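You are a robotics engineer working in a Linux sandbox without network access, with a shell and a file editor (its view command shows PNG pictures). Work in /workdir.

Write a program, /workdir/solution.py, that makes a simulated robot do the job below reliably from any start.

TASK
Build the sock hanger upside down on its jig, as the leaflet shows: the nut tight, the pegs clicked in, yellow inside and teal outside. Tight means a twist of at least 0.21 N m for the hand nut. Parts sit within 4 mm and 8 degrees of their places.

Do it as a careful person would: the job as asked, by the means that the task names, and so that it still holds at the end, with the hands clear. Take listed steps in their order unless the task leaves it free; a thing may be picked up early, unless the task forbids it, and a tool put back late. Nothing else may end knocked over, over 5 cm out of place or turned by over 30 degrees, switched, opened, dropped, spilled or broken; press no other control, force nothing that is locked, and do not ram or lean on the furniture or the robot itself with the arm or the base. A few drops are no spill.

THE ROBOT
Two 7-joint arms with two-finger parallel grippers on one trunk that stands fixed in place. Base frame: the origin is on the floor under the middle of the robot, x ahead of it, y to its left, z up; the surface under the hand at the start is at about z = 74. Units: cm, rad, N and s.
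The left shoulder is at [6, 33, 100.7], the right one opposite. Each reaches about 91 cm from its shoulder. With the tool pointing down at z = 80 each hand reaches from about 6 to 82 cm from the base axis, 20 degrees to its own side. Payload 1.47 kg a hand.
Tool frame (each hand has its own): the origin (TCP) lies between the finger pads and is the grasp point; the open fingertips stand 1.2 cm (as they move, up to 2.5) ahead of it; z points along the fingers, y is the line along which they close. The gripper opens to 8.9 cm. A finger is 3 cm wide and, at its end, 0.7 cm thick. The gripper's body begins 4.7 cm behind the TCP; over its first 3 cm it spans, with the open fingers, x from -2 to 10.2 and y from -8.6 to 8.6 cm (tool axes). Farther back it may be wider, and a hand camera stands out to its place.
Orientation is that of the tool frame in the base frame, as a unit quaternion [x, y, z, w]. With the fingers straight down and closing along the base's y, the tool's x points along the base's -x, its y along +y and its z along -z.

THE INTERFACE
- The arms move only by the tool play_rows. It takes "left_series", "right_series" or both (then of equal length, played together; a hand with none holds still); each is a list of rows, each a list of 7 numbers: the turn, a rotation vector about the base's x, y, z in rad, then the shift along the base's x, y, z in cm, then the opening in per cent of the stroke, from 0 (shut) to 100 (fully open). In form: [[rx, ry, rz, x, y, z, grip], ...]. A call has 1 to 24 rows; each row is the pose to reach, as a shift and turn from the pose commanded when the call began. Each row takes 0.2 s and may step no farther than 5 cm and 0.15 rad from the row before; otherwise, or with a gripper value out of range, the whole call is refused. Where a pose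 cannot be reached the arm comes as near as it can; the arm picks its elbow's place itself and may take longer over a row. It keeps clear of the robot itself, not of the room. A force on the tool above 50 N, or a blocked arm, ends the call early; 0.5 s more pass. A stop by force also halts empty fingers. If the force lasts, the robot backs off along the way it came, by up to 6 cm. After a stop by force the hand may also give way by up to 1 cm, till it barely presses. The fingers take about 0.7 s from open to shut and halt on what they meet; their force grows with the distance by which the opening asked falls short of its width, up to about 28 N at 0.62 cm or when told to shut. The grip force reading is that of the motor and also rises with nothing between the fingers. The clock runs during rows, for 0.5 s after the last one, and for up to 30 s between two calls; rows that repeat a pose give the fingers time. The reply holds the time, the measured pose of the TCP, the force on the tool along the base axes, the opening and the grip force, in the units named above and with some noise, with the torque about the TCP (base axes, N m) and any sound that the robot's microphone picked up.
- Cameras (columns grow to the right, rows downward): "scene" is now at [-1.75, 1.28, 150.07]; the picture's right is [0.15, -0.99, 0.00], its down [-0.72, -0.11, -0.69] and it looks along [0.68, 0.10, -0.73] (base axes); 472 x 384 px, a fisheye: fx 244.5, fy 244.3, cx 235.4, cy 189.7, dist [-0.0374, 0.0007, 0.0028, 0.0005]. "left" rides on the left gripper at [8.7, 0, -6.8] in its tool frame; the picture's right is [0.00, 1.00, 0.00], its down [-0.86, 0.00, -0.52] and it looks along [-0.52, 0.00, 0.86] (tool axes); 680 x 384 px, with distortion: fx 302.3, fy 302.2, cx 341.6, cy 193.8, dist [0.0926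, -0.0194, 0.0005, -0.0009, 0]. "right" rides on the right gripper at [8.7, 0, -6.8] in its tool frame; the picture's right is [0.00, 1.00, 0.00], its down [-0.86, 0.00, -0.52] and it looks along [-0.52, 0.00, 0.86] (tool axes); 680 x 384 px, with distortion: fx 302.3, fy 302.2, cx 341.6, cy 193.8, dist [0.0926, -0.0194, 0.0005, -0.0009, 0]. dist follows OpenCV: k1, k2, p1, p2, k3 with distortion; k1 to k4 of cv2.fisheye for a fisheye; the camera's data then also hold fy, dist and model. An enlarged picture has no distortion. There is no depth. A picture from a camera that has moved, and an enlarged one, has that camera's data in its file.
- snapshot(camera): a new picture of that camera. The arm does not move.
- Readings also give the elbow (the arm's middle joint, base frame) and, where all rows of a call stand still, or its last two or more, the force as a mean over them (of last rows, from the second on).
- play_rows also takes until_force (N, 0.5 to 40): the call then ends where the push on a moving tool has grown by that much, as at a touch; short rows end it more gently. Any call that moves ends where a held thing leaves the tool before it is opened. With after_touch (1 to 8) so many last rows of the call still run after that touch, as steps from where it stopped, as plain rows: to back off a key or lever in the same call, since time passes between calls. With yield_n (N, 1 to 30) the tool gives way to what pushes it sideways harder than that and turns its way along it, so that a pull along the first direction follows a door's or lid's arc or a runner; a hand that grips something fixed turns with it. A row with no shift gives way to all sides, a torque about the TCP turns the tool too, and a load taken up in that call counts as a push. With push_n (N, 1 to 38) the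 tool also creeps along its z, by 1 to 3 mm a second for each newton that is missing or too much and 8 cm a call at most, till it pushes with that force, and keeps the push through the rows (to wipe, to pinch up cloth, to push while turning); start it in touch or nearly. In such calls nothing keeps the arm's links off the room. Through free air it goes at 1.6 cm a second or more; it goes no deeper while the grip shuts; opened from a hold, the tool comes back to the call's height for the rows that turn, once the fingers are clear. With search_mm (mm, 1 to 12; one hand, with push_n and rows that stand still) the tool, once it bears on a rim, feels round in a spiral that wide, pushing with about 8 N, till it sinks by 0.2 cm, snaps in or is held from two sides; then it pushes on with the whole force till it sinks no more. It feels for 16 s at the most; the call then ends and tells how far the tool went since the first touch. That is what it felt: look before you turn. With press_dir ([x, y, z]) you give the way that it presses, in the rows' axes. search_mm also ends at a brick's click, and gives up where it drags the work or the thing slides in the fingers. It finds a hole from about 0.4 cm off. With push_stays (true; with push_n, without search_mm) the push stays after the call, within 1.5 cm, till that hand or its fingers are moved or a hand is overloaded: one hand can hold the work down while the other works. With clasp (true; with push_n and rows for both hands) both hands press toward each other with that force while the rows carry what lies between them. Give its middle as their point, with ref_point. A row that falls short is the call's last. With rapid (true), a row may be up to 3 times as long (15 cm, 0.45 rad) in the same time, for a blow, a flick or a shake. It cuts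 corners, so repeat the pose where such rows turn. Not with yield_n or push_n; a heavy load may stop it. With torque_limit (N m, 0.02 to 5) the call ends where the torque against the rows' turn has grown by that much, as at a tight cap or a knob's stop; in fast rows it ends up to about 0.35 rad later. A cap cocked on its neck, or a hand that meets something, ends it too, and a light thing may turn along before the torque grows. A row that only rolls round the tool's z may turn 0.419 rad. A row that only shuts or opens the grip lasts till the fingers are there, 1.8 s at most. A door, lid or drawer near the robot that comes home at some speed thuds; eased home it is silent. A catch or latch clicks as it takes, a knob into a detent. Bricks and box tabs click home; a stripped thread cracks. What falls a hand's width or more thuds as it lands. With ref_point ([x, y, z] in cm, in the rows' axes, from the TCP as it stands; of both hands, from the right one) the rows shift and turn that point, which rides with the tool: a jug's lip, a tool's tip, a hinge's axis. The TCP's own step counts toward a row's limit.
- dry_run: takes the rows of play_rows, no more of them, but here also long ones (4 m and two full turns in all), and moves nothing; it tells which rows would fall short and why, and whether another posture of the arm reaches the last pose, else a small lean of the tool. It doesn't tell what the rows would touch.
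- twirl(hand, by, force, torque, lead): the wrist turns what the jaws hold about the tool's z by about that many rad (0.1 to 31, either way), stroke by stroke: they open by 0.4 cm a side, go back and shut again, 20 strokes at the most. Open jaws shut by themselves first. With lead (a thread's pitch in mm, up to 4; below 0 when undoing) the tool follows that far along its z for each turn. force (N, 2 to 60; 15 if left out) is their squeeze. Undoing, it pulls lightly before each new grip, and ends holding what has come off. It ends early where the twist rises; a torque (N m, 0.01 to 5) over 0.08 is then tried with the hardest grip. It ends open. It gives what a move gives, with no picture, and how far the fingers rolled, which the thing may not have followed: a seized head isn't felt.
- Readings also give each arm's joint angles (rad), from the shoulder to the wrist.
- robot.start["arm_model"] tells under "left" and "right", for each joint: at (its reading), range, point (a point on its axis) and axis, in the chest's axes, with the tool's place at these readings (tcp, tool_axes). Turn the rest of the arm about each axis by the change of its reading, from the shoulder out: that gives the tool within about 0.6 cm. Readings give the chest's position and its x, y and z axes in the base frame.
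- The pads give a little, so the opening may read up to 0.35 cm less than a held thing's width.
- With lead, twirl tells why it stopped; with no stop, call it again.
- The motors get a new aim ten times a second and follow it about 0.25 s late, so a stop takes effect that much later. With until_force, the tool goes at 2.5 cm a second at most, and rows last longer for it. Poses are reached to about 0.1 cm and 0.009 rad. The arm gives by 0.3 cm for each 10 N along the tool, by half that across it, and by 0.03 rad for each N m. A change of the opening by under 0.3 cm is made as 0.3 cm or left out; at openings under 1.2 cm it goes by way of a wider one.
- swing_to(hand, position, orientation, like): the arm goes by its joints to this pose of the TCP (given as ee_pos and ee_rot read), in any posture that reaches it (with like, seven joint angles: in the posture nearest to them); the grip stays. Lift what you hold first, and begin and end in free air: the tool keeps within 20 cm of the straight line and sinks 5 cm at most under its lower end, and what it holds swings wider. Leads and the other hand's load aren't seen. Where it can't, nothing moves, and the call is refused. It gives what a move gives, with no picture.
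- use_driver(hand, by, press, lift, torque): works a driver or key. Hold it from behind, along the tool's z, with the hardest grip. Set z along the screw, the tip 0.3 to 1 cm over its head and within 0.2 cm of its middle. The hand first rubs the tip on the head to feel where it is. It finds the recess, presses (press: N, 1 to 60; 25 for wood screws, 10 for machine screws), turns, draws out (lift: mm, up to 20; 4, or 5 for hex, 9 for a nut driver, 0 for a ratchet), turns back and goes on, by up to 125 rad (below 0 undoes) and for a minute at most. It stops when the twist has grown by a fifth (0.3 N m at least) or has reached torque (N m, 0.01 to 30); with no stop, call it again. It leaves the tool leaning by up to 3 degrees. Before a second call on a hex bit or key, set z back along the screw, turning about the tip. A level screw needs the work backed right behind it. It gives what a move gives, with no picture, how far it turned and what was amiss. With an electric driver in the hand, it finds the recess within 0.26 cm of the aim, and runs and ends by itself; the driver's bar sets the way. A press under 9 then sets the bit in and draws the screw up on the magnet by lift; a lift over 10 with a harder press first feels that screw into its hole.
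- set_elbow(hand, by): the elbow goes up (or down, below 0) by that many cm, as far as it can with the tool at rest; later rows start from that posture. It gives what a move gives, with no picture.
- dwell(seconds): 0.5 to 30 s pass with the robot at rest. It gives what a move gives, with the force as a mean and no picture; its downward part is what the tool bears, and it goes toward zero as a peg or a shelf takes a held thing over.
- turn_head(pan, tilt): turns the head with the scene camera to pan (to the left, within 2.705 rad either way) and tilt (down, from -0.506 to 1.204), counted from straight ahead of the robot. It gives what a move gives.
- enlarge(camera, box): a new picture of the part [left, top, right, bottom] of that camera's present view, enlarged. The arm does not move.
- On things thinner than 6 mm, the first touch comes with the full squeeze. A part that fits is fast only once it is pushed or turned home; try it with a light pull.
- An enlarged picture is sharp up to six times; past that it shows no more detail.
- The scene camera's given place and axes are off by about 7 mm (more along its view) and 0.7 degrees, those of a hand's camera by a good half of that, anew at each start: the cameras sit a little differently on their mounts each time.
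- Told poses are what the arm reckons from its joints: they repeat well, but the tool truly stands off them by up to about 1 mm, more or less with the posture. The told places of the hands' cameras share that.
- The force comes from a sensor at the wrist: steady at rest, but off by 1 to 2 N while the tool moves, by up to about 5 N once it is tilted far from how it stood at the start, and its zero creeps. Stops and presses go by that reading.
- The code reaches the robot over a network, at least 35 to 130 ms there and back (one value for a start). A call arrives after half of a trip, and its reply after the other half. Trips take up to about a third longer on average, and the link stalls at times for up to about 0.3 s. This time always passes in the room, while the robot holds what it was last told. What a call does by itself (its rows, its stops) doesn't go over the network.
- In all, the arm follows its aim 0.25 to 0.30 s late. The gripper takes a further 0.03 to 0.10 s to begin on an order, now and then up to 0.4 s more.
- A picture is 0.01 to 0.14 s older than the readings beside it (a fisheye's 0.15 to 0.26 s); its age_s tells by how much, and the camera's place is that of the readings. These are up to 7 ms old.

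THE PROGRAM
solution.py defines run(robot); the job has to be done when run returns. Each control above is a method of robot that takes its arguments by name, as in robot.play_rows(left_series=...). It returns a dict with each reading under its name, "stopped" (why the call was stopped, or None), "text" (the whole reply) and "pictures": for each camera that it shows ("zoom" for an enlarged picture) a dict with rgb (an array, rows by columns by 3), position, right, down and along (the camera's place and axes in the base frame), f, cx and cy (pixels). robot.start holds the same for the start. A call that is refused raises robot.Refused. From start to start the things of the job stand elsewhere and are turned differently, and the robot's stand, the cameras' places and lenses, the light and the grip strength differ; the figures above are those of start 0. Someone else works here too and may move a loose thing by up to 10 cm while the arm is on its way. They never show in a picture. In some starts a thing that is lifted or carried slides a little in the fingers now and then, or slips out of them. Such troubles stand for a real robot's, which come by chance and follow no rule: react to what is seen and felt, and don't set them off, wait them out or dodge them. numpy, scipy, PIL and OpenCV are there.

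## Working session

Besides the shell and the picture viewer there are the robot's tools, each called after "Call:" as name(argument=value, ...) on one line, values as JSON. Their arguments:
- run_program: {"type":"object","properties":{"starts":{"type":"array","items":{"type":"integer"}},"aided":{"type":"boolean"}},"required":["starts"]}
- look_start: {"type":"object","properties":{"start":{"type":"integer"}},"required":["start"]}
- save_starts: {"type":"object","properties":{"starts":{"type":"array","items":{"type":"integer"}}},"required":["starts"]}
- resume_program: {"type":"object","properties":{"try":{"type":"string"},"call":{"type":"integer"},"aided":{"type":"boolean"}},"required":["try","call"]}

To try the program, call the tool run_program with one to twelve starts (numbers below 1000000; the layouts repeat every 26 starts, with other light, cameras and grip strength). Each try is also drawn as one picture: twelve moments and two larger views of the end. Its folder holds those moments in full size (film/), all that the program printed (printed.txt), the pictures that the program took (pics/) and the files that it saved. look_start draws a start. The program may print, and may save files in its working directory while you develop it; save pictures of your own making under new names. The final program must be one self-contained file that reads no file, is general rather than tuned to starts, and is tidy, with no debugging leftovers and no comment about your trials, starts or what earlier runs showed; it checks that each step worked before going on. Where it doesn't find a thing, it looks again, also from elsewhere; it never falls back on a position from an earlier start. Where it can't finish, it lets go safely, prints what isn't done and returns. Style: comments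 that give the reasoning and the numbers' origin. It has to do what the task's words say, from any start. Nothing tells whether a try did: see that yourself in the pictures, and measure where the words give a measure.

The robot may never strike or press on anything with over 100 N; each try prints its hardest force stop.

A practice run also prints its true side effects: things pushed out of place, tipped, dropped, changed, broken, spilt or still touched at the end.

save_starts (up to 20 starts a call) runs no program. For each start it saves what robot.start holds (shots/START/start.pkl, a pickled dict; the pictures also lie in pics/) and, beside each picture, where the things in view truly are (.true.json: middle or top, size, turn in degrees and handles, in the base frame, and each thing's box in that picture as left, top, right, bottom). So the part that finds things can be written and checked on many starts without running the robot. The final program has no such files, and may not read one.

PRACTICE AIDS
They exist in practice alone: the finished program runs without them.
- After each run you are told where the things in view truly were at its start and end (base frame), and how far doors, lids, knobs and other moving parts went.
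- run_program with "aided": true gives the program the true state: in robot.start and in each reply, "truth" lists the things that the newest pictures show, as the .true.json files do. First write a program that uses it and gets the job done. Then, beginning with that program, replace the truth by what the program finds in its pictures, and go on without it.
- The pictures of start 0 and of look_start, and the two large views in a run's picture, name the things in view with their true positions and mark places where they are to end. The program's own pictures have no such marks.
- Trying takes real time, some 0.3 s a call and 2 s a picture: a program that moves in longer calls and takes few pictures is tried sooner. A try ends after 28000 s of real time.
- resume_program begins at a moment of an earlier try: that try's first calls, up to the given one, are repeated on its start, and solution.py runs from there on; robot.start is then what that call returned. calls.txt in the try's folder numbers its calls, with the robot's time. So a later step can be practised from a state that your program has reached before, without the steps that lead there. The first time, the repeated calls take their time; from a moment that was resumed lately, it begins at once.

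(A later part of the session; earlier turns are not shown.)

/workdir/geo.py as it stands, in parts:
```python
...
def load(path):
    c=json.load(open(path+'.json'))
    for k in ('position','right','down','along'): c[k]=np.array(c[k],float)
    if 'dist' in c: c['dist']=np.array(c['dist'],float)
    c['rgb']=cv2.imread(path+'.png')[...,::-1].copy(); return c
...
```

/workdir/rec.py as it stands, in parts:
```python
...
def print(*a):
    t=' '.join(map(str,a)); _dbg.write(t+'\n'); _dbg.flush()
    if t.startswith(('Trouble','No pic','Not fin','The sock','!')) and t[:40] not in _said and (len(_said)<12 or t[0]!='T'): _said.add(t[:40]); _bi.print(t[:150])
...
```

Call:
run_program(starts=[202,203,204,210,212,213,214,215,216,217,218,219], aided=true)

```text
start 202: the program ran to its end; ended at 858 s after 516 calls; force stops 0; side effects: none; picture: runs/041_start202/film.png
truly, at the start (base frame, cm): hanger arm middle [46.6, 25.5, 74.7], turned 66.0 degrees; hanger arm middle [52.8, 35.3, 74.7], turned 89.0 degrees; hanger arm middle [65.8, 23.7, 74.7], turned 98.0 degrees; hanger arm middle [58.8, 28.2, 74.7], turned 97.0 degrees; hanger arm middle [77.4, 31.0, 74.7], turned 165.0 degrees; hanger arm middle [75.4, 18.1, 74.7], turned 126.0 degrees; locking disc middle [49.3, -38.8, 74.8], turned 55.0 degrees; hand nut middle [86.6, -19.3, 74.7], turned -9.0 degrees; yellow swivel peg middle [51.6, -10.0, 78.3], turned -109.0 degrees; yellow swivel peg middle [50.1, -14.2, 78.3], turned -109.0 degrees; yellow swivel peg middle [48.6, -18.5, 78.3], turned -109.0 degrees; yellow swivel peg middle [55.5, -11.3, 78.3], turned -109.0 degrees; yellow swivel peg middle [54.1, -15.6, 78.3], turned -109.0 degrees; yellow swivel peg middle [52.6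, -19.8, 78.3], turned -109.0 degrees; teal swivel peg middle [59.5, -12.7, 78.3], turned -109.0 degrees; teal swivel peg middle [58.0, -17.0, 78.3], turned -109.0 degrees
truly, at the end (base frame, cm): hanger arm middle [60.9, -4.9, 82.4], turned -90.0 degrees; hanger arm middle [68.6, -0.4, 82.4], turned -30.0 degrees; hanger arm middle [60.6, 12.8, 82.4], turned 93.0 degrees; hanger arm middle [68.5, 8.5, 82.4], turned 31.0 degrees; hanger arm middle [53.1, 8.2, 82.4], turned 153.0 degrees; hanger arm middle [53.3, -0.6, 82.4], turned -148.0 degrees; locking disc middle [60.9, 4.0, 83.9], turned 86.0 degrees; hand nut middle [60.9, 4.0, 85.4], turned 51.0 degrees; yellow swivel peg middle [53.6, -0.4, 85.9], turned -148.0 degrees; yellow swivel peg middle [60.7, 12.5, 85.9], turned -88.0 degrees; yellow swivel peg middle [53.4, 8.0, 85.9], turned -28.0 degrees; yellow swivel peg middle [60.9, -4.5, 85.9], turned -89.0 degrees; yellow swivel peg middle [68.2, 8.3, 85.9], turned -149.0 degrees; yellow swivel peg middle [68.3, -0.3, 85.9], turned -29.0 degrees; teal swivel peg middle [61.0, -10.5, 85.9], turned -89.0 degrees; teal swivel peg middle [60.3, 18.5, 85.9], turned -87.0 degrees
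The sock hanger is built.

start 203: the program ran to its end; ended at 838 s after 501 calls; force stops 1, the hardest at 50 N; side effects: none; picture: runs/041_start203/film.png
truly, at the start (base frame, cm): hanger arm middle [52.2, 7.8, 74.7], turned 113.0 degrees; hanger arm middle [53.2, 26.3, 74.7], turned -107.0 degrees; hanger arm middle [62.3, 19.4, 74.7], turned 77.0 degrees; hanger arm middle [69.5, 5.6, 74.7], turned 3.0 degrees; hanger arm middle [44.1, 13.7, 74.7], turned 96.0 degrees; hanger arm middle [76.2, 18.5, 74.7], turned -15.0 degrees; locking disc middle [79.3, -53.5, 74.8], turned 50.0 degrees; hand nut middle [70.0, -40.6, 74.7], turned -83.0 degrees; yellow swivel peg middle [51.6, -33.3, 78.3], turned -110.0 degrees; yellow swivel peg middle [50.1, -37.6, 78.3], turned -110.0 degrees; yellow swivel peg middle [48.6, -41.8, 78.3], turned -110.0 degrees; yellow swivel peg middle [55.6, -34.8, 78.3], turned -110.0 degrees; yellow swivel peg middle [54.1, -39.0, 78.3], turned -110.0 degrees; yellow swivel peg middle [52.5, -43.2, 78.3], turned -110.0 degrees; teal swivel peg middle [59.5, -36.2, 78.3], turned -110.0 degrees; teal swivel peg middle [58.0, -40.4, 78.3], turned -110.0 degrees
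truly, at the end (base frame, cm): hanger arm middle [61.1, -2.2, 82.4], turned 90.0 degrees; hanger arm middle [60.5, -19.9, 82.4], turned -92.0 degrees; hanger arm middle [53.1, -15.3, 82.4], turned -151.0 degrees; hanger arm middle [53.4, -6.4, 82.4], turned 149.0 degrees; hanger arm middle [68.7, -7.0, 82.4], turned 28.0 degrees; hanger arm middle [68.2, -16.0, 82.4], turned -34.0 degrees; locking disc middle [61.0, -11.1, 83.9], turned 76.0 degrees; hand nut middle [60.9, -11.1, 85.4], turned -62.0 degrees; yellow swivel peg middle [60.5, -19.6, 85.9], turned -92.0 degrees; yellow swivel peg middle [53.4, -15.1, 85.9], turned -151.0 degrees; yellow swivel peg middle [53.7, -6.6, 85.9], turned -33.0 degrees; yellow swivel peg middle [68.4, -7.2, 85.9], turned -154.0 degrees; yellow swivel peg middle [67.9, -15.8, 85.9], turned -34.0 degrees; yellow swivel peg middle [61.1, -2.6, 85.9], turned -91.0 degrees; teal swivel peg middle [73.7, -4.4, 85.9], turned -153.0 degrees; teal swivel peg middle [60.2, -25.6, 85.9], turned -92.0 degrees
The sock hanger is built.

start 204: the program ran to its end; ended at 1115 s after 636 calls; force stops 0; side effects: none; picture: runs/041_start204/film.png
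truly, at the start (base frame, cm): hanger arm middle [34.3, 14.4, 74.7], turned 52.0 degrees; hanger arm middle [46.3, 15.1, 74.7], turned 105.0 degrees; hanger arm middle [41.6, 17.6, 74.7], turned 91.0 degrees; hanger arm middle [65.2, -9.2, 74.7], turned -116.0 degrees; hanger arm middle [57.2, 20.0, 74.7], turned 99.0 degrees; hanger arm middle [61.0, 7.3, 74.7], turned -155.0 degrees; locking disc middle [36.7, -58.4, 74.8], turned -70.0 degrees; hand nut middle [56.2, -52.8, 74.7], turned 162.0 degrees; yellow swivel peg middle [28.6, -30.5, 78.3], turned -89.0 degrees; yellow swivel peg middle [28.7, -35.0, 78.3], turned -89.0 degrees; yellow swivel peg middle [28.8, -39.5, 78.3], turned -89.0 degrees; yellow swivel peg middle [32.8, -30.4, 78.3], turned -89.0 degrees; yellow swivel peg middle [32.9, -34.9, 78.3], turned -89.0 degrees; yellow swivel peg middle [33.0, -39.4, 78.3], turned -89.0 degrees; teal swivel peg middle [37.0, -30.4, 78.3], turned -89.0 degrees; teal swivel peg middle [37.1, -34.9, 78.3], turned -89.0 degrees
truly, at the end (base frame, cm): hanger arm middle [38.4, -6.4, 82.4], turned 149.0 degrees; hanger arm middle [46.1, -2.1, 82.4], turned 90.0 degrees; hanger arm middle [53.3, -15.8, 82.4], turned -33.0 degrees; hanger arm middle [38.2, -15.1, 82.4], turned -152.0 degrees; hanger arm middle [53.8, -6.8, 82.4], turned 29.0 degrees; hanger arm middle [45.8, -19.8, 82.4], turned -91.0 degrees; locking disc middle [46.0, -11.0, 83.9], turned -14.0 degrees; hand nut middle [46.0, -11.0, 85.4], turned -141.0 degrees; yellow swivel peg middle [45.8, -19.4, 85.9], turned -89.0 degrees; yellow swivel peg middle [53.5, -7.0, 85.9], turned 30.0 degrees; yellow swivel peg middle [46.1, -2.5, 85.9], turned -90.0 degrees; yellow swivel peg middle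 [38.7, -6.6, 85.9], turned -31.0 degrees; yellow swivel peg middle [53.1, -15.6, 85.9], turned -33.0 degrees; yellow swivel peg middle [38.5, -15.0, 85.9], turned -152.0 degrees; teal swivel peg middle [33.6, -3.5, 85.8], turned -31.0 degrees; teal swivel peg middle [33.2, -17.8, 85.9], turned 28.0 degrees
Trouble: stopped in row 7 (right hand): the held thing left the tool; the commanded pose is now the measured one
Trouble: the teal peg does not go on
Trouble: the teal peg was not taken: the fingers closed to 0.0 cm
The sock hanger is built.

start 210: the program ran to its end; ended at 856 s after 512 calls; force stops 0; side effects: none; picture: runs/041_start210/film.png
truly, at the start (base frame, cm): hanger arm middle [44.6, 34.1, 74.7], turned 81.0 degrees; hanger arm middle [58.9, 34.8, 74.7], turned 84.0 degrees; hanger arm middle [59.1, 20.9, 74.7], turned 176.0 degrees; hanger arm middle [46.4, 17.9, 74.7], turned -88.0 degrees; hanger arm middle [64.9, 34.2, 74.7], turned 98.0 degrees; hanger arm middle [75.5, 28.9, 74.7], turned 96.0 degrees; locking disc middle [79.8, -31.7, 74.8], turned 163.0 degrees; hand nut middle [69.0, -40.2, 74.7], turned -50.0 degrees; yellow swivel peg middle [55.1, -13.6, 78.3], turned -84.0 degrees; yellow swivel peg middle [55.6, -18.0, 78.3], turned -84.0 degrees; yellow swivel peg middle [56.1, -22.5, 78.3], turned -84.0 degrees; yellow swivel peg middle [59.3, -13.1, 78.3], turned -84.0 degrees; yellow swivel peg middle [59.8, -17.6, 78.3], turned -84.0 degrees; yellow swivel peg middle [60.2, -22.1, 78.3], turned -84.0 degrees; teal swivel peg middle [63.4, -12.7, 78.3], turned -84.0 degrees; teal swivel peg middle [63.9, -17.1, 78.3], turned -84.0 degrees
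truly, at the end (base frame, cm): hanger arm middle [68.5, -0.8, 82.4], turned -32.0 degrees; hanger arm middle [68.6, 8.2, 82.4], turned 30.0 degrees; hanger arm middle [53.3, 8.4, 82.4], turned 150.0 degrees; hanger arm middle [53.3, -0.4, 82.4], turned -149.0 degrees; hanger arm middle [60.7, -4.9, 82.4], turned -92.0 degrees; hanger arm middle [61.0, 12.8, 82.4], turned 91.0 degrees; locking disc middle [61.0, 3.9, 83.9], turned -169.0 degrees; hand nut middle [60.9, 3.9, 85.4], turned -16.0 degrees; yellow swivel peg middle [68.2, -0.6, 85.9], turned -33.0 degrees; yellow swivel peg middle [61.0, 12.4, 85.9], turned -90.0 degrees; yellow swivel peg middle [53.6, -0.3, 85.9], turned 30.0 degrees; yellow swivel peg middle [68.3, 8.0, 85.9], turned -151.0 degrees; yellow swivel peg middle [53.6, 8.2, 85.9], turned -31.0 degrees; teal swivel peg middle [61.0, 18.4, 85.9], turned -90.0 degrees; teal swivel peg middle [48.4, 11.2, 85.9], turned -31.0 degrees; teal swivel peg middle [48.4, -3.3, 85.9], turned 31.0 degrees
The sock hanger is built.

start 212: the program ran to its end; ended at 568 s after 368 calls; force stops 0; side effects: none; picture: runs/041_start212/film.png
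truly, at the start (base frame, cm): hanger arm middle [36.1, 19.5, 74.7], turned 1.0 degrees; hanger arm middle [34.7, 39.6, 74.7], turned -132.0 degrees; hanger arm middle [58.0, 33.0, 74.7], turned 92.0 degrees; hanger arm middle [46.4, 28.6, 74.7], turned -99.0 degrees; hanger arm middle [50.8, 27.6, 74.7], turned 91.0 degrees; hanger arm middle [61.6, 16.1, 74.7], turned 130.0 degrees; locking disc middle [64.3, -24.9, 74.8], turned 17.0 degrees; hand nut middle [33.5, -35.8, 74.7], turned -116.0 degrees; yellow swivel peg middle [33.9, -15.3, 78.3], turned -99.0 degrees; yellow swivel peg middle [33.2, -19.7, 78.3], turned -99.0 degrees; yellow swivel peg middle [32.4, -24.2, 78.3], turned -99.0 degrees; yellow swivel peg middle [38.0, -16.0, 78.3], turned -99.0 degrees; yellow swivel peg middle [37.3, -20.4, 78.3], turned -99.0 degrees; yellow swivel peg middle [36.6, -24.9, 78.3], turned -99.0 degrees; teal swivel peg middle [42.2, -16.7, 78.3], turned -99.0 degrees; teal swivel peg middle [41.4, -21.1, 78.3], turned -99.0 degrees
truly, at the end (base frame, cm): hanger arm middle [51.9, -7.6, 82.4], turned -48.0 degrees; hanger arm middle [43.2, -9.5, 82.4], turned -108.0 degrees; hanger arm middle [39.9, 5.5, 82.4], turned 132.0 degrees; hanger arm middle [37.3, -3.0, 82.4], turned -168.0 degrees; hanger arm middle [45.8, 9.6, 82.9], turned 92.0 degrees; hanger arm middle [54.5, 0.9, 82.4], turned 12.0 degrees; locking disc middle [45.9, -1.1, 84.6], turned 43.0 degrees; hand nut middle [45.9, -1.1, 86.6], turned -179.0 degrees; yellow swivel peg middle [33.9, -15.3, 78.3], turned -99.0 degrees; yellow swivel peg middle [33.2, -19.7, 78.3], turned -99.0 degrees; yellow swivel peg middle [32.4, -24.2, 78.3], turned -99.0 degrees; yellow swivel peg middle [38.0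, -16.0, 78.3], turned -99.0 degrees; yellow swivel peg middle [37.3, -20.4, 78.3], turned -99.0 degrees; yellow swivel peg middle [36.6, -24.9, 78.3], turned -99.0 degrees; teal swivel peg middle [42.1, -16.7, 78.4], turned -99.0 degrees; teal swivel peg middle [41.4, -21.1, 78.3], turned -99.0 degrees
Trouble: the nut did not run down the thread
Trouble: the hanger could not be held
Not finished: the hanger cannot be held, so the nut is not tight. Still to be fitted: 6 x yellow peg, 6 x teal peg

start 213: the program ran to its end; ended at 867 s after 533 calls; force stops 0; side effects: none; picture: runs/041_start213/film.png
truly, at the start (base frame, cm): hanger arm middle [43.6, 34.6, 74.7], turned -100.0 degrees; hanger arm middle [89.0, 24.5, 74.7], turned 84.0 degrees; hanger arm middle [55.0, 37.6, 74.7], turned 153.0 degrees; hanger arm middle [54.1, 28.7, 74.7], turned -174.0 degrees; hanger arm middle [65.8, 31.8, 74.7], turned 88.0 degrees; locking disc middle [76.7, -21.7, 74.8], turned -45.0 degrees; hand nut middle [69.0, -33.4, 74.7], turned 141.0 degrees; yellow swivel peg middle [48.3, -26.2, 78.3], turned -113.0 degrees; yellow swivel peg middle [46.5, -30.3, 78.3], turned -113.0 degrees; yellow swivel peg middle [44.7, -34.4, 78.3], turned -113.0 degrees; yellow swivel peg middle [52.1, -27.9, 78.3], turned -113.0 degrees; yellow swivel peg middle [50.3, -32.0, 78.3], turned -113.0 degrees; yellow swivel peg middle [48.6, -36.1, 78.3], turned -113.0 degrees; teal swivel peg middle [56.0, -29.5, 78.3], turned -113.0 degrees; teal swivel peg middle [54.2, -33.7, 78.3], turned -113.0 degrees; teal swivel peg middle [52.4, -37.8, 78.3], turned -113.0 degrees
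truly, at the end (base frame, cm): hanger arm middle [53.1, -5.3, 82.4], turned -150.0 degrees; hanger arm middle [53.3, 3.6, 82.4], turned 150.0 degrees; hanger arm middle [68.2, -5.9, 82.4], turned -35.0 degrees; hanger arm middle [61.0, 7.8, 82.4], turned 90.0 degrees; hanger arm middle [60.6, -9.8, 82.4], turned -92.0 degrees; hanger arm middle [68.7, 3.1, 82.4], turned 28.0 degrees; locking disc middle [60.9, -1.0, 83.9], turned -18.0 degrees; hand nut middle [60.9, -1.0, 85.4], turned 166.0 degrees; yellow swivel peg middle [61.0, 7.5, 85.9], turned -90.0 degrees; yellow swivel peg middle [60.6, -9.4, 85.9], turned -92.0 degrees; yellow swivel peg middle [53.4, -5.1, 85.9], turned -150.0 degrees; yellow swivel peg middle [68.4, 3.0, 85.9], turned -152.0 degrees; yellow swivel peg middle [67.9, -5.7, 85.9], turned -34.0 degrees; yellow swivel peg middle [53.6, 3.4, 85.9], turned -31.0 degrees; teal swivel peg middle [73.7, 5.8, 85.9], turned -152.0 degrees; teal swivel peg middle [72.8, -9.2, 85.9], turned -36.0 degrees
The sock hanger is built.

start 214: the program ran to its end; ended at 857 s after 505 calls; force stops 0; side effects: none; picture: runs/041_start214/film.png
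truly, at the start (base frame, cm): hanger arm middle [52.0, 13.6, 74.7], turned 177.0 degrees; hanger arm middle [47.6, 36.5, 74.7], turned -11.0 degrees; hanger arm middle [46.2, 23.7, 74.7], turned 70.0 degrees; hanger arm middle [36.9, 11.4, 74.7], turned -51.0 degrees; hanger arm middle [57.7, 22.8, 74.7], turned 107.0 degrees; hanger arm middle [66.1, 6.7, 74.7], turned 86.0 degrees; locking disc middle [64.0, -34.0, 74.8], turned 144.0 degrees; hand nut middle [66.0, -44.5, 74.7], turned -151.0 degrees; yellow swivel peg middle [33.8, -31.8, 78.3], turned -92.0 degrees; yellow swivel peg middle [33.7, -36.3, 78.3], turned -92.0 degrees; yellow swivel peg middle [33.5, -40.8, 78.3], turned -92.0 degrees; yellow swivel peg middle [38.0, -32.0, 78.3], turned -92.0 degrees; yellow swivel peg middle [37.9, -36.5, 78.3], turned -92.0 degrees; yellow swivel peg middle [37.7, -41.0, 78.3], turned -92.0 degrees; teal swivel peg middle [42.2, -32.1, 78.3], turned -92.0 degrees; teal swivel peg middle [42.1, -36.6, 78.3], turned -92.0 degrees
truly, at the end (base frame, cm): hanger arm middle [43.3, -1.6, 82.4], turned 151.0 degrees; hanger arm middle [50.5, -15.0, 82.4], turned -93.0 degrees; hanger arm middle [58.4, -10.8, 82.4], turned -33.0 degrees; hanger arm middle [43.1, -10.3, 82.4], turned -151.0 degrees; hanger arm middle [51.0, 2.7, 82.4], turned 90.0 degrees; hanger arm middle [58.8, -2.0, 82.4], turned 27.0 degrees; locking disc middle [51.0, -6.1, 83.9], turned 175.0 degrees; hand nut middle [50.9, -6.1, 85.4], turned -125.0 degrees; yellow swivel peg middle [43.6, -1.8, 85.9], turned -30.0 degrees; yellow swivel peg middle [43.4, -10.2, 85.9], turned -151.0 degrees; yellow swivel peg middle [58.5, -2.2, 85.9], turned 27.0 degrees; yellow swivel peg middle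 [50.6, -14.6, 85.9], turned -91.0 degrees; yellow swivel peg middle [58.1, -10.7, 85.9], turned -32.0 degrees; teal swivel peg middle [50.3, -20.6, 85.9], turned -92.0 degrees; teal swivel peg middle [38.4, 1.1, 85.9], turned -30.0 degrees; teal swivel peg middle [38.2, -13.1, 85.9], turned -151.0 degrees
The sock hanger is built.

start 215: the program ran to its end; ended at 844 s after 498 calls; force stops 0; side effects: none; picture: runs/041_start215/film.png
truly, at the start (base frame, cm): hanger arm middle [58.7, 28.4, 74.7], turned -74.0 degrees; hanger arm middle [49.6, 12.4, 74.7], turned -70.0 degrees; hanger arm middle [80.3, 29.7, 74.7], turned -55.0 degrees; hanger arm middle [66.4, 33.7, 74.7], turned -82.0 degrees; hanger arm middle [78.8, 15.1, 74.7], turned -123.0 degrees; hanger arm middle [63.9, 13.9, 74.7], turned -28.0 degrees; locking disc middle [73.8, -23.6, 74.8], turned 172.0 degrees; hand nut middle [56.3, -42.3, 74.7], turned 57.0 degrees; yellow swivel peg middle [46.9, -26.8, 78.3], turned -76.0 degrees; yellow swivel peg middle [48.0, -31.2, 78.3], turned -76.0 degrees; yellow swivel peg middle [49.1, -35.5, 78.3], turned -76.0 degrees; yellow swivel peg middle [51.0, -25.8, 78.3], turned -76.0 degrees; yellow swivel peg middle [52.1, -30.2, 78.3], turned -76.0 degrees; yellow swivel peg middle [53.2, -34.5, 78.3], turned -76.0 degrees; teal swivel peg middle [55.1, -24.8, 78.3], turned -76.0 degrees; teal swivel peg middle [56.2, -29.1, 78.3], turned -76.0 degrees
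truly, at the end (base frame, cm): hanger arm middle [68.3, -11.0, 82.4], turned -34.0 degrees; hanger arm middle [53.1, -10.2, 82.4], turned -152.0 degrees; hanger arm middle [68.7, -2.0, 82.4], turned 28.0 degrees; hanger arm middle [60.3, -14.9, 82.4], turned -95.0 degrees; hanger arm middle [61.2, 2.7, 82.4], turned 89.0 degrees; hanger arm middle [53.4, -1.4, 82.4], turned 149.0 degrees; locking disc middle [61.0, -6.1, 83.9], turned -163.0 degrees; hand nut middle [60.9, -6.1, 85.4], turned 79.0 degrees; yellow swivel peg middle [53.7, -1.6, 85.9], turned -31.0 degrees; yellow swivel peg middle [53.4, -10.0, 85.9], turned 28.0 degrees; teal swivel peg middle [73.8, 0.6, 85.9], turned 27.0 degrees; teal swivel peg middle [48.1, -12.9, 85.9], turned 28.0 degrees; teal swivel peg middle [59.7, -20.6, 85.9], turned -95.0 degrees; teal swivel peg middle [73.0, -14.2, 85.9], turned -34.0 degrees; teal swivel peg middle [48.5, 1.5, 85.9], turned -31.0 degrees
The sock hanger is built.

start 216: the program ran to its end; ended at 923 s after 553 calls; force stops 0; side effects: none; picture: runs/041_start216/film.png
truly, at the start (base frame, cm): hanger arm middle [61.2, 14.6, 74.7], turned -109.0 degrees; hanger arm middle [74.7, 18.2, 74.7], turned 101.0 degrees; hanger arm middle [45.6, 14.5, 74.7], turned -83.0 degrees; hanger arm middle [81.3, 22.9, 74.7], turned 79.0 degrees; hanger arm middle [53.3, 34.3, 74.7], turned 109.0 degrees; hanger arm middle [69.0, 18.7, 74.7], turned 88.0 degrees; locking disc middle [82.0, -42.4, 74.8], turned -1.0 degrees; hand nut middle [61.2, -23.1, 74.7], turned 97.0 degrees; yellow swivel peg middle [54.1, -29.8, 78.3], turned -117.0 degrees; yellow swivel peg middle [52.1, -33.8, 78.3], turned -117.0 degrees; yellow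 swivel peg middle [50.0, -37.8, 78.3], turned -117.0 degrees; yellow swivel peg middle [57.9, -31.7, 78.3], turned -117.0 degrees; yellow swivel peg middle [55.8, -35.7, 78.3], turned -117.0 degrees; yellow swivel peg middle [53.7, -39.7, 78.3], turned -117.0 degrees; teal swivel peg middle [61.6, -33.6, 78.3], turned -117.0 degrees; teal swivel peg middle [59.5, -37.6, 78.3], turned -117.0 degrees
truly, at the end (base frame, cm): hanger arm middle [68.8, -10.2, 82.4], turned -28.0 degrees; hanger arm middle [53.0, -2.2, 82.4], turned 154.0 degrees; hanger arm middle [53.6, -11.1, 82.4], turned -145.0 degrees; hanger arm middle [61.6, -15.0, 82.4], turned -85.0 degrees; hanger arm middle [68.4, -1.4, 82.4], turned 31.0 degrees; hanger arm middle [60.1, 2.7, 82.4], turned 97.0 degrees; locking disc middle [61.0, -6.1, 83.9], turned 26.0 degrees; hand nut middle [61.0, -6.1, 85.4], turned 97.0 degrees; yellow swivel peg middle [68.1, -1.6, 85.9], turned -149.0 degrees; yellow swivel peg middle [53.9, -10.9, 85.9], turned -146.0 degrees; yellow swivel peg middle [68.5, -10.1, 85.9], turned -28.0 degrees; yellow swivel peg middle [61.6, -14.6, 85.9], turned -86.0 degrees; yellow swivel peg middle [53.4, -2.4, 85.9], turned -25.0 degrees; teal swivel peg middle [73.2, 1.5, 85.9], turned 31.0 degrees; teal swivel peg middle [59.5, 8.4, 85.9], turned -84.0 degrees; teal swivel peg middle [49.0, -14.3, 85.9], turned -145.0 degrees
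Trouble: stopped in row 10 (right hand): the held thing left the tool; the commanded pose is now the measured one
The sock hanger is built.

start 217: the program ran to its end; ended at 797 s after 482 calls; force stops 0; side effects: none; picture: runs/041_start217/film.png
truly, at the start (base frame, cm): hanger arm middle [35.3, 69.9, 74.7], turned -64.0 degrees; hanger arm middle [42.5, 67.3, 74.7], turned 87.0 degrees; hanger arm middle [50.1, 63.6, 74.7], turned 130.0 degrees; hanger arm middle [66.2, 61.9, 74.7], turned -123.0 degrees; hanger arm middle [65.3, 37.6, 74.7], turned 81.0 degrees; locking disc middle [72.4, 8.1, 74.8], turned 38.0 degrees; hand nut middle [48.4, -2.3, 74.7], turned -35.0 degrees; yellow swivel peg middle [41.0, 23.4, 78.3], turned -109.0 degrees; yellow swivel peg middle [39.6, 19.1, 78.3], turned -109.0 degrees; yellow swivel peg middle [38.2, 14.8, 78.3], turned -109.0 degrees; yellow swivel peg middle [45.0, 22.0, 78.3], turned -109.0 degrees; yellow swivel peg middle [43.6, 17.8, 78.3], turned -109.0 degrees; yellow swivel peg middle [42.2, 13.5, 78.3], turned -109.0 degrees; teal swivel peg middle [49.0, 20.7, 78.3], turned -109.0 degrees; teal swivel peg middle [47.6, 16.4, 78.3], turned -109.0 degrees; teal swivel peg middle [46.1, 12.1, 78.3], turned -109.0 degrees
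truly, at the end (base frame, cm): hanger arm middle [38.0, 34.9, 82.4], turned -152.0 degrees; hanger arm middle [53.6, 43.4, 82.4], turned 31.0 degrees; hanger arm middle [38.3, 43.7, 82.4], turned 149.0 degrees; hanger arm middle [46.0, 47.8, 82.4], turned 91.0 degrees; hanger arm middle [53.4, 34.5, 82.4], turned -30.0 degrees; hanger arm middle [45.7, 30.1, 82.4], turned -91.0 degrees; locking disc middle [45.9, 39.0, 83.9], turned 67.0 degrees; hand nut middle [45.9, 39.0, 85.4], turned 20.0 degrees; yellow swivel peg middle [38.3, 35.0, 85.9], turned 28.0 degrees; yellow swivel peg middle [38.6, 43.5, 85.9], turned -31.0 degrees; yellow swivel peg middle [53.1, 34.7, 85.9], turned -31.0 degrees; yellow swivel peg middle [45.7, 30.5, 85.9], turned -90.0 degrees; yellow swivel peg middle [46.0, 47.5, 85.9], turned -91.0 degrees; yellow swivel peg middle [53.3, 43.2, 85.9], turned -150.0 degrees; teal swivel peg middle [33.5, 46.6, 85.9], turned -32.0 degrees; teal swivel peg middle [45.9, 53.5, 85.9], turned -90.0 degrees
The sock hanger is built.

start 218: the program ran to its end; ended at 827 s after 484 calls; force stops 0; side effects: none; picture: runs/041_start218/film.png
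truly, at the start (base frame, cm): hanger arm middle [34.6, 41.8, 74.7], turned 165.0 degrees; hanger arm middle [39.2, 28.8, 74.7], turned -4.0 degrees; hanger arm middle [62.1, 33.1, 74.7], turned -7.0 degrees; hanger arm middle [28.6, 29.3, 74.7], turned -98.0 degrees; hanger arm middle [49.8, 32.4, 74.7], turned 102.0 degrees; hanger arm middle [66.2, 20.6, 74.7], turned -175.0 degrees; locking disc middle [51.4, -38.1, 74.8], turned 146.0 degrees; hand nut middle [38.5, -35.2, 74.7], turned 14.0 degrees; yellow swivel peg middle [37.4, -12.4, 78.3], turned -115.0 degrees; yellow swivel peg middle [35.5, -16.5, 78.3], turned -115.0 degrees; yellow swivel peg middle [33.6, -20.5, 78.3], turned -115.0 degrees; yellow swivel peg middle [41.2, -14.1, 78.3], turned -115.0 degrees; yellow swivel peg middle [39.3, -18.2, 78.3], turned -115.0 degrees; yellow swivel peg middle [37.4, -22.3, 78.3], turned -115.0 degrees; teal swivel peg middle [45.0, -15.9, 78.3], turned -115.0 degrees; teal swivel peg middle [43.1, -20.0, 78.3], turned -115.0 degrees
truly, at the end (base frame, cm): hanger arm middle [38.3, 8.5, 82.4], turned 150.0 degrees; hanger arm middle [53.5, -0.5, 82.4], turned -30.0 degrees; hanger arm middle [53.6, 8.3, 82.4], turned 30.0 degrees; hanger arm middle [38.2, -0.3, 82.4], turned -150.0 degrees; hanger arm middle [46.0, 12.8, 82.4], turned 91.0 degrees; hanger arm middle [45.8, -4.9, 82.4], turned -90.0 degrees; locking disc middle [45.9, 4.0, 83.9], turned -155.0 degrees; hand nut middle [45.9, 4.0, 85.4], turned 71.0 degrees; yellow swivel peg middle [38.6, 8.3, 85.9], turned -31.0 degrees; yellow swivel peg middle [38.5, -0.1, 85.9], turned -150.0 degrees; yellow swivel peg middle [45.8, -4.6, 85.9], turned -91.0 degrees; yellow swivel peg middle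 [53.2, -0.4, 85.9], turned -30.0 degrees; yellow swivel peg middle [53.3, 8.1, 85.9], turned -150.0 degrees; teal swivel peg middle [58.5, 11.1, 85.9], turned -150.0 degrees; teal swivel peg middle [41.9, -8.8, 74.6], turned -96.0 degrees; teal swivel peg middle [33.4, 11.2, 85.9], turned -30.0 degrees
Trouble: the bar was not taken: the fingers met something on their way
Trouble: stopped in row 5 (right hand): the held thing left the tool; the commanded pose is now the measured one
Not finished: no teal peg can be reached. Still to be fitted: 1 x teal peg

start 219: the program ran to its end; ended at 793 s after 493 calls; force stops 0; side effects: none; picture: runs/041_start219/film.png
truly, at the start (base frame, cm): hanger arm middle [38.6, 23.2, 74.7], turned 92.0 degrees; hanger arm middle [46.5, 29.6, 74.7], turned 74.0 degrees; hanger arm middle [69.0, -3.1, 74.7], turned -84.0 degrees; hanger arm middle [56.2, 31.5, 74.7], turned -84.0 degrees; hanger arm middle [65.7, 14.6, 74.7], turned -25.0 degrees; hanger arm middle [71.4, 28.7, 74.7], turned 90.0 degrees; locking disc middle [67.2, -35.6, 74.8], turned 120.0 degrees; hand nut middle [52.0, -38.6, 74.7], turned 129.0 degrees; yellow swivel peg middle [38.3, -20.0, 78.3], turned -87.0 degrees; yellow swivel peg middle [38.5, -24.4, 78.3], turned -87.0 degrees; yellow swivel peg middle [38.8, -28.9, 78.3], turned -87.0 degrees; yellow swivel peg middle [42.5, -19.7, 78.3], turned -87.0 degrees; yellow swivel peg middle [42.7, -24.2, 78.3], turned -87.0 degrees; yellow swivel peg middle [43.0, -28.7, 78.3], turned -87.0 degrees; teal swivel peg middle [46.7, -19.5, 78.3], turned -87.0 degrees; teal swivel peg middle [46.9, -24.0, 78.3], turned -87.0 degrees
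truly, at the end (base frame, cm): hanger arm middle [51.3, 7.7, 82.4], turned 89.0 degrees; hanger arm middle [58.9, 2.9, 82.4], turned 28.0 degrees; hanger arm middle [50.6, -9.9, 82.4], turned -92.0 degrees; hanger arm middle [43.2, -5.2, 82.4], turned -151.0 degrees; hanger arm middle [58.4, -5.9, 82.4], turned -33.0 degrees; hanger arm middle [43.5, 3.6, 82.4], turned 149.0 degrees; locking disc middle [51.1, -1.1, 83.9], turned 146.0 degrees; hand nut middle [51.0, -1.1, 85.4], turned 152.0 degrees; yellow swivel peg middle [43.5, -5.1, 85.9], turned -151.0 degrees; yellow swivel peg middle [51.3, 7.4, 85.9], turned -93.0 degrees; yellow swivel peg middle [50.6, -9.6, 85.9], turned -93.0 degrees; yellow swivel peg middle [43.8, 3.4, 85.9], turned -32.0 degrees; yellow swivel peg middle [58.1, -5.7, 85.9], turned -33.0 degrees; yellow swivel peg middle [58.6, 2.8, 85.9], turned -154.0 degrees; teal swivel peg middle [51.4, 13.4, 85.9], turned -92.0 degrees; teal swivel peg middle [38.7, 6.5, 85.9], turned -32.0 degrees
The sock hanger is built.
```

```bash
cd /workdir; ls runs | tail -14; grep -n "" runs/041_start212/dbg.txt | sed -n '/disc/,$p' | cut -c1-220 | head -120
```

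```text
039_start210
040_start204
041_start202
041_start203
041_start204
041_start210
041_start212
041_start213
041_start214
041_start215
041_start216
041_start217
041_start218
041_start219
43:@ 109 disc cpu 11
44:pick disc right [ 64.3  -24.94  74.8 ] 0.0 lean 0.00 open 4.7 cost 0.0 seat 0 t 191.7
45: hold [ 0.02 -0.   -0.04] [ 0.001  0.009 -0.   ] [1. 1.] True 2.92
46: hold2 0.02 [1. 1.]
47: aim [-0.08  0.02  0.09] [-0.005 -0.002 -0.001] hub [45.97 -1.15] 29.9 sag 0.07
48: down -0.02 [ 0.2 -0.1  0.9] None
49: after True [45.92 -1.12] 29.9 sag 0.05 swing [-0.3  0.   0.1  0.2 -0.6 -0. ]
50:@ 126 nut cpu 12
51:pick nut right [ 33.41 -35.81  74.7 ] -0.0 lean 0.00 open 5.0 cost 0.0 seat 0 t 214.3
52: hold [-0.03  0.   -0.01] [-0.001  0.021  0.   ] [1. 1.] True 3.24
53: hold2 -0.05 [1. 1.]
54: aim [-0.06  0.05 -0.03] [-0.009 -0.003  0.002] hub [45.95 -1.15] 29.8 sag 0.06
55: down 1.32 [ 0.4 -0.5 -1. ] None
56: stroke 2.8 z 88.67 [-0.2  1.3  0.1] [0.2, 0.06, -0.04] 3.2 0.51 ): the torque grew by the amount asked; th
57: twist 0.03 -0.01 5.32 None
58: twist 0.01 -0.01 5.241 None
59: twist 0.01 -0.01 5.163 None
60: twist 0.01 -0.01 5.079 None
61: twist 0.02 -0.01 5.001 None
62: twist 0.01 -0.01 4.915 None
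63: stroke 5.9 z 88.58 [0.1 1.1 0.4] [0.21, 0.0, -0.02] 3.2 0.95 ): the torque grew by the amount asked; th
64: twist 0.01 -0.01 5.318 None
65: twist 0.03 -0.01 5.235 None
66: twist 0.01 -0.01 5.159 None
67: twist 0.02 -0.01 5.078 None
68: twist 0.01 -0.01 4.999 None
69: twist 0.0 -0.01 4.918 None
70: stroke 7.6 z 88.56 [0.4 1.1 1.1] [0.06, 0.08, -0.03] 3.24 -0.55 ): the torque grew by the amount asked; th
71: twist 0.04 -0.01 5.322 None
72: twist 0.04 -0.01 5.235 None
73: twist 0.04 -0.01 5.162 None
74: twist 0.04 -0.01 5.078 None
75: twist 0.05 -0.01 4.995 None
76: twist 0.02 -0.01 4.918 None
77: stroke 8.4 z 88.55 [0.1 1.3 0.7] [0.05, 0.04, -0.04] 3.24 -1.38 ): the torque grew by the amount asked; th
78: twist 0.03 -0.01 5.322 None
79: twist 0.05 -0.01 5.241 None
80: twist 0.04 -0.01 5.155 None
81: twist 0.060000000000000005 -0.01 5.08 None
82: twist 0.06999999999999999 -0.01 5.006 None
83: twist 0.060000000000000005 -0.01 4.939 None
84: twist 0.06999999999999999 -0.01 4.878 None
85: twist 0.060000000000000005 -0.01 4.806 None
86: twist 0.08 -0.01 4.746 None
87: twist 0.060000000000000005 -0.01 4.679 None
88: twist 0.04 -0.01 4.618 None
89: twist 0.08 -0.01 4.559 None
90: twist 0.08 -0.01 4.503 None
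91: twist 0.06999999999999999 -0.01 4.441 None
92: twist 0.05 -0.01 4.381 None
93: twist 0.060000000000000005 -0.01 4.316 None
94: twist 0.08 -0.01 4.259 None
95: twist 0.06999999999999999 -0.01 4.201 None
96: twist 0.06999999999999999 -0.01 4.142 None
97: twist 0.06999999999999999 -0.01 4.079 None
98: twist 0.06999999999999999 -0.01 4.019 None
99: twist 0.08 -0.01 3.965 None
100: twist 0.08 -0.01 3.899 None
101: twist 0.08 -0.01 3.84 None
102: twist 0.08 -0.01 3.783 None
103: twist 0.09 -0.01 3.721 None
104: twist 0.08 -0.01 3.669 None
105: twist 0.08 -0.01 3.617 None
106: twist 0.08 -0.01 3.563 None
107: twist 0.09 -0.01 3.504 None
108: twist 0.08 -0.01 3.454 None
109: twist 0.08 -0.01 3.401 None
110: twist 0.08 -0.01 3.346 None
111: twist 0.09 -0.01 3.292 None
112: twist 0.09999999999999999 -0.01 3.239 None
113: twist 0.11 -0.01 3.193 None
114: twist 0.08 -0.01 3.156 None
115: twist 0.09999999999999999 -0.01 3.112 None
116: twist 0.09 -0.01 3.073 None
117: twist 0.09999999999999999 -0.01 3.03 None
118: stroke 8.4 z 88.53 [0.4 1.5 0.7] [0.0, 0.11, -0.07] 3.16 -2.09 ): the torque grew by the amount asked; th
119: twist 0.060000000000000005 -0.01 5.324 None
120: twist 0.06999999999999999 -0.01 5.253 None
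121: twist 0.09 -0.01 5.184 None
122: twist 0.08 -0.01 5.135 None
123: twist 0.09 -0.01 5.08 None
124: twist 0.09 -0.01 5.021 None
125: twist 0.06999999999999999 -0.01 4.967 None
126: twist 0.08 -0.01 4.916 None
127: twist 0.11 -0.01 4.86 None
128: twist 0.09 -0.01 4.824 None
129: twist 0.09 -0.01 4.784 None
130: twist 0.09999999999999999 -0.01 4.742 None
131: twist 0.09 -0.01 4.704 None
132: twist 0.09999999999999999 -0.01 4.666 None
133: twist 0.11 -0.01 4.623 None
134: twist 0.11 -0.01 4.587 None
135: twist 0.09999999999999999 -0.01 4.549 None
136: twist 0.12 -0.01 4.506 None
137: twist 0.13 -0.01 4.47 None
138: twist 0.09999999999999999 -0.01 4.435 None
139: twist 0.12 -0.01 4.399 None
140: twist 0.14 -0.01 4.364 None
141: twist 0.12 -0.01 4.33 None
142: twist 0.13 -0.01 4.293 None
143: twist 0.12 -0.01 4.261 None
144: twist 0.12 -0.01 4.228 None
145: twist 0.21000000000000002 -0.01 4.195 None
146:Trouble: the nut did not run down the thread
147: hold [-0.05 -0.    0.01] [0.002 0.014 0.   ] [0.95 1.  ] True 3.28
148: hold2 -0.04 [0.95 1.  ]
149: aim [ 0.02  0.05 -0.05] [ 0.004 -0.003 -0.002] hub [45.87 -1.07] 29.5 sag 0.05
150: down 0.08 [ 0.  -0.6  0.5] None
151: inspect True [] 12.4 [-0.2  0.2  0.3  0.2 -0.2 -0.4]
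152:@ 310 nut cpu 15
153:pick nut right [ 40.22 -10.81  82.38] 59.5 lean 0.15 open 5.0 cost 0.2 seat None t 465.9
154: hold [-0.09 -0.   -0.12] [0.001 0.018 0.   ] [0.95 1.  ] True 3.24
155: hold2 -0.20 [0.92 1.  ]
156: aim [-0.16  0.02  0.02] [ 0.    -0.001 -0.002] hub [45.85 -1.18] 12.4 sag 0.05
157: down -0.06 [ 0.1 -0.4  0.4] None
158:@ 325 nut cpu 15
159:pick nut right [ 48.26 -12.15  82.38] 42.4 lean 0.00 open 5.0 cost 0.0 seat 0 t 484.3
160: hold [ 0.06 -0.   -0.11] [-0.001  0.022  0.   ] [1. 1.] True 3.24
161: hold2 -0.05 [1. 1.]
162: aim [-0.07  0.14  0.08] [-0.005 -0.002  0.006] hub [45.89 -1.12] 12.6 sag 0.06
```

```bash
cd /workdir; cat my/cl.py my/pg.py my/v1.py my/td.py my/st.py
```

```text
import sys,pickle,numpy as np
L=pickle.load(open(f'runs/{sys.argv[1]}/log.pkl','rb'))
from scipy.spatial.transform import Rotation as R
for i in range(int(sys.argv[2]),min(len(L),int(sys.argv[3])+1)):
    n,k,r=L[i]
    side='left' if 'left_series' in k or k.get('hand')=='left' or k.get('camera')=='left' else 'right'
    rows=k.get(side+'_series')
    opt={a:b for a,b in k.items() if not a.endswith('series') and a not in('like','position','orientation')}
    if side+'_ee_pos' in r:
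        z=R.from_quat(r[side+'_ee_rot']).as_matrix()[:,2]
        print(i,n[:5],side[0],len(rows) if rows else '',np.round(rows[-1][3:6],1) if rows else '',opt or '','->',np.round(r[side+'_ee_pos'],1),'z',z.round(2),'w',r[side+'_grip_width'],'q',np.round(r[side+'_joint angles'],1).tolist() if 'q' in sys.argv else '',(r.get('stopped') or '')[:90],r.get('heard') or '')
    else: print(i,n,opt)
import sys,pickle,numpy as np
L=pickle.load(open(f'runs/{sys.argv[1]}/log.pkl','rb')); side=sys.argv[4] if len(sys.argv)>4 else 'right'
for i in range(int(sys.argv[2]),min(len(L),int(sys.argv[3])+1)):
    n,k,r=L[i]
    if side+'_ee_pos' in r: last=r
    else: print(i,n); continue
    p=np.array(last[side+'_ee_pos'])
    T=[t for t in r.get('truth',[]) if 'swivel' in t['name']]; A=[t for t in r.get('truth',[]) if 'arm' in t['name']]
    t=min(T,key=lambda t:np.linalg.norm(t['centre']-p+[0,0,3.5])) if T else None
    a=min(A,key=lambda t:np.linalg.norm(t['centre']-p)) if A else None
    print(i,p,r.get(side+'_mean force',r[side+'_contact_force']),r[side+'_ft_torque'][:2],t and (t['centre'],t['tilt']),a and (a['centre'],a['yaw'],a['tilt']),r.get('heard') or '',{x:y for x,y in k.items() if 'series' not in x} or '')
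import sys; sys.path.insert(0,'/workdir'); sys.path.insert(0,'/workdir/my')
from col import *
sel=list(map(int,sys.argv[2:]))
V={i:v for i,s,v,T in each_view(sys.argv[1],set(sel) or None)}
if not sel: print(sorted(V)); sys.exit()
ims=[cv2.putText(bgr(V[k]),str(k),(5,20),0,0.7,(0,0,255),2) for k in sel]
cv2.imwrite('my/a.png',vcat([hcat(ims[i:i+2]) for i in range(0,len(ims),2)]))
import sys,pickle,re,numpy as np
for run in sys.argv[1:]:
    L=pickle.load(open(f'runs/{run}/log.pkl','rb')); S=pickle.load(open(f'runs/{run}/states.pkl','rb'))
    b=pickle.loads(list(S.values())[-1])['bench']; jig=b['jig'][:3,3]; rack=b['rack']
    drops=[(int(m[2]),m[1]) for m in re.finditer(r'! drop (\w+) peg \d call (\d+)',open(f'runs/{run}/dbg.txt').read())]
    print('==',run,'jig',jig[:2].round(1),'rack',rack[:2,3].round(1),round(np.degrees(np.arctan2(rack[1,0],rack[0,0]))),drops)
    seen=[]
    for i,(n,k,r) in enumerate(L):
        for t in r.get('truth',[]):
            if 'swivel' in t['name'] and t.get('tilt',0)>5 and drops and i>=drops[0][0]:
                c=np.array(t['centre'])
                held=min(np.linalg.norm(c-last[s+'_ee_pos']) for s in('left','right'))<6 and min(last[s+'_grip_width'] for s in ('left','right'))<2
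                if held or any(np.linalg.norm(c-d)<0.8 for d in seen): continue
                seen.append(c); loc=(np.linalg.inv(rack)@np.r_[c,1])[:2]
                if len(seen)<6: print('  ',i,t['name'][:6],c,'yaw',t['yaw'],'tilt',t['tilt'],'in rack',loc.round(1),'r %.1f'%np.linalg.norm(c[:2]-jig[:2]),t['foot_top_z'])
        if 'left_ee_pos' in r: last=r
    del L
import sys,os; sys.path.insert(0,"/workdir"); os.chdir("/workdir")
from dev import *
import types
KINDS={k.name:k for k in NEEDED}
def state(run,call):
    L=pickle.load(open(f'runs/{run}/log.pkl','rb')); S=pickle.load(open(f'runs/{run}/states.pkl','rb')); st=pickle.loads(S[call])
    r=[x[2] for x in L[:call+1] if 'left_ee_pos' in x[2]][-1]
    rb=types.SimpleNamespace(start=dict(L[0][2],**{k:v for k,v in r.items() if k!='pictures'}))
    hands=[Hand(rb,'right'),Hand(rb,'left')]
    for h,(h.mount,h.sag,h.parked,h.opening) in zip(hands,st['hands']): h.note(h.reply)
    b=Bench(np.zeros(3),np.eye(4)); b.__dict__.update(st['bench'])
    b.loose=[Part(KINDS[n],p,r) for n,p,r in st['loose']]; b.filled={KINDS[n]:v for n,v in st['filled'].items()}
    b.rack_lost=st['bench'].get('rack_lost',False)
    return L,hands,b
```

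```bash
cd /workdir; sed -n '162,200p' runs/041_start212/dbg.txt | cut -c1-200; python3 my/cl.py 041_start212 126 160 | cut -c1-230; python3 - <<'E'
import pickle,numpy as np
L=pickle.load(open('runs/041_start212/log.pkl','rb'))
last=None
for i in list(range(120,160))+list(range(255,370)):
    if i>=len(L): break
    n,k,r=L[i]
    T=[t for t in r.get('truth',[]) if 'nut' in t['name'] or 'disc' in t['name'] or 'hub' in t['name']]
    s=str([(t['name'][:6],t['centre'],t['yaw'],t.get('tilt')) for t in T])
    if T and s!=last and n=='snapshot': print(i,s); last=s
E
```

```text
 aim [-0.07  0.14  0.08] [-0.005 -0.002  0.006] hub [45.89 -1.12] 12.6 sag 0.06
 down 1.14 [ 0.2 -0.5  0.9] None
Trouble: the hanger could not be held
 inspect True [] 12.5 [-0.1  0.1  0.4  0.1 -0.5 -0.5]
Trouble: the hanger could not be held
 inspect True [] 12.5 [-0.   0.2  0.2  0.  -0.2 -0.4]
Trouble: the hanger could not be held
 inspect True [] 12.5 [-0.   0.2  0.4  0.  -0.5 -0.5]
Traceback (most recent call last):
  File "solution.py", line 2378, in build
    self.assemble()
    ~~~~~~~~~~~~~^^
  File "solution.py", line 2357, in assemble
    self.place(*self.pick(kind))
    ~~~~~~~~~~^^^^^^^^^^^^^^^^^^
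  File "solution.py", line 2203, in place
    self.screw_on(hand, grip, held)
    ~~~~~~~~~~~~~^^^^^^^^^^^^^^^^^^
  File "solution.py", line 2272, in screw_on
    raise DeadEnd('the hanger cannot be held, so the nut is not tight')
<run_path>.DeadEnd: the hanger cannot be held, so the nut is not tight

Not finished: the hanger cannot be held, so the nut is not tight. Still to be fitted: 6 x yellow peg, 6 x teal peg
126 snapshot {'camera': 'right'}
127 play_ r 14 [-12.6 -34.9 -10.9]  -> [ 33.3 -36.   81.4] z [ 0. -0. -1.] w 5.04 q   
128 snapshot {'camera': 'right'}
129 play_ r 1 [ 0.1  0.2 -0. ]  -> [ 33.4 -35.8  81.3] z [-0.    0.01 -1.  ] w 5.04 q   
130 play_ r 10 [ 0.  -0.  -4.5] {'until_force': 6} -> [ 33.5 -35.8  76.8] z [ 0. -0. -1.] w 5.04 q   
131 play_ r 2 [0. 0. 0.]  -> [ 33.4 -35.8  76.8] z [ 0. -0. -1.] w 3.24 q   
132 play_ r 1 [-0.  -0.   0.3] {'until_force': 8} -> [ 33.4 -35.8  77.1] z [-0.01 -0.01 -1.  ] w 3.24 q   
133 play_ r 2 [-0. -0.  1.] {'until_force': 8} -> [ 33.4 -35.8  78.2] z [-0.    0.01 -1.  ] w 3.24 q   
134 play_ r 15 [12.5 34.7 15.9]  -> [45.9 -1.1 94. ] z [ 0.01 -0.   -1.  ] w 3.24 q   
135 play_ r 5 [ 0.   0.  -2.9] {'until_force': 8} -> [46.  -1.2 91.1] z [-0.    0.01 -1.  ] w 3.24 q   
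136 snapshot {'camera': 'right'}
137 play_ r 2 [-0.1  0.1 -1.5]  -> [45.8 -1.1 89.7] z [-0.   -0.01 -1.  ] w 3.24 q   
138 play_ r 20 [ 0.1  0.  -1.9] {'until_force': 3} -> [45.8 -1.2 88.8] z [-0.   -0.01 -1.  ] w 3.36 q  stopped in row 10 (right hand): the force on the tool changed by as much as was asked; the 
139 play_ r 2 [0. 0. 0.]  -> [45.9 -1.  88.9] z [-0.   -0.01 -1.  ] w 4.52 q   
140 play_ r 5 [0. 0. 6.]  -> [45.9 -1.  94.9] z [-0.   -0.01 -1.  ] w 4.52 q   
141 snapshot {'camera': 'right'}
142 play_ l 18 [ 22.1 -46.6 -16.8]  -> [46.  14.  88.2] z [-0.   -0.68 -0.73] w 3.04 q   
143 play_ l 10 [-0.  -3.  -3.3] {'until_force': 5} -> [46.  11.1 84.8] z [-0.   -0.68 -0.73] w 3.04 q   
144 play_ l 2 [0. 0. 0.]  -> [46.  11.1 84.8] z [ 0.   -0.69 -0.73] w 1.24 q   
145 play_ r 7 [-0.1 -0.1 -6.1]  -> [45.8 -1.2 88.8] z [-0.   -0.01 -1.  ] w 4.52 q   
146 play_ r 2 [0. 0. 0.]  -> [45.8 -1.2 88.8] z [-0.   -0.01 -1.  ] w 4.24 q   
147 play_ r 2 [0. 0. 0.]  -> [45.8 -1.2 88.8] z [-0.   -0.01 -1.  ] w 4.24 q   
148 play_ r 1 [ 0. -0. -0.]  -> [45.8 -1.2 88.8] z [ 0.01  0.   -1.  ] w 4.24 q   
149 play_ r 2 [0. 0. 0.]  -> [45.8 -1.2 88.8] z [ 0. -0. -1.] w 3.24 q   
150 play_ r 12 [ 0.  -0.  -0.1] {'torque_limit': 0.08} -> [45.8 -1.1 88.7] z [ 0.    0.01 -1.  ] w 3.2 q  stopped in row 8 (right hand): the torque grew by the amount asked; the commanded pose is  
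151 play_ r 2 [0. 0. 0.]  -> [45.8 -1.1 88.7] z [ 0.    0.01 -1.  ] w 4.28 q   
152 play_ r 8 [0. 0. 0.]  -> [45.8 -1.1 88.7] z [ 0.    0.01 -1.  ] w 4.28 q   
153 play_ r 1 [-0.1 -0.1 -0. ]  -> [45.8 -1.3 88.8] z [ 0.  0. -1.] w 4.28 q   
154 play_ r 2 [0. 0. 0.]  -> [45.8 -1.2 88.8] z [ 0.  0. -1.] w 3.28 q   
155 play_ r 3 [0. 0. 0.]  -> [45.8 -1.2 88.8] z [ 0.    0.01 -1.  ] w 3.28 q   
156 play_ r 3 [0. 0. 0.]  -> [45.8 -1.2 88.8] z [ 0.    0.01 -1.  ] w 3.28 q   
157 play_ r 3 [0. 0. 0.]  -> [45.8 -1.2 88.8] z [ 0.  0. -1.] w 3.28 q   
158 play_ r 3 [0. 0. 0.]  -> [45.8 -1.3 88.8] z [ 0.  0. -1.] w 3.28 q   
159 play_ r 3 [0. 0. 0.]  -> [45.8 -1.2 88.8] z [ 0.  0. -1.] w 3.28 q   
160 play_ r 3 [0. 0. 0.]  -> [45.8 -1.2 88.8] z [ 0.  0. -1.] w 3.28 q   
121 [('lockin', [46.0, -1.1, 88.8], 47.0, 0), ('hand n', [33.5, -35.8, 74.7], -116.0, 0)]
126 [('lockin', [46.0, -1.1, 83.9], 47.0, 0), ('hand n', [33.5, -35.8, 74.7], -116.0, 0)]
136 [('lockin', [46.0, -1.1, 83.9], 47.0, 0), ('hand n', [46.0, -1.1, 89.0], -86.0, 1)]
141 [('lockin', [45.9, -0.5, 85.3], 40.0, 11), ('hand n', [45.9, -0.6, 87.0], -88.0, 5)]
303 [('lockin', [46.0, -1.1, 84.6], 41.0, 6), ('hand n', [40.2, -10.9, 86.0], -168.0, 1)]
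308 [('lockin', [46.0, -1.1, 84.6], 41.0, 6), ('hand n', [40.2, -10.8, 82.4], -167.0, 0)]
320 [('lockin', [46.0, -1.1, 84.6], 41.0, 6), ('hand n', [48.4, -12.1, 86.1], 176.0, 0)]
325 [('lockin', [46.0, -1.1, 84.6], 41.0, 6), ('hand n', [48.3, -12.1, 82.4], 176.0, 0)]
334 [('lockin', [46.0, -1.1, 84.6], 41.0, 6), ('hand n', [45.9, -1.2, 89.0], 176.0, 1)]
339 [('lockin', [45.9, -1.1, 84.6], 43.0, 6), ('hand n', [45.9, -1.1, 86.6], -179.0, 0)]
```

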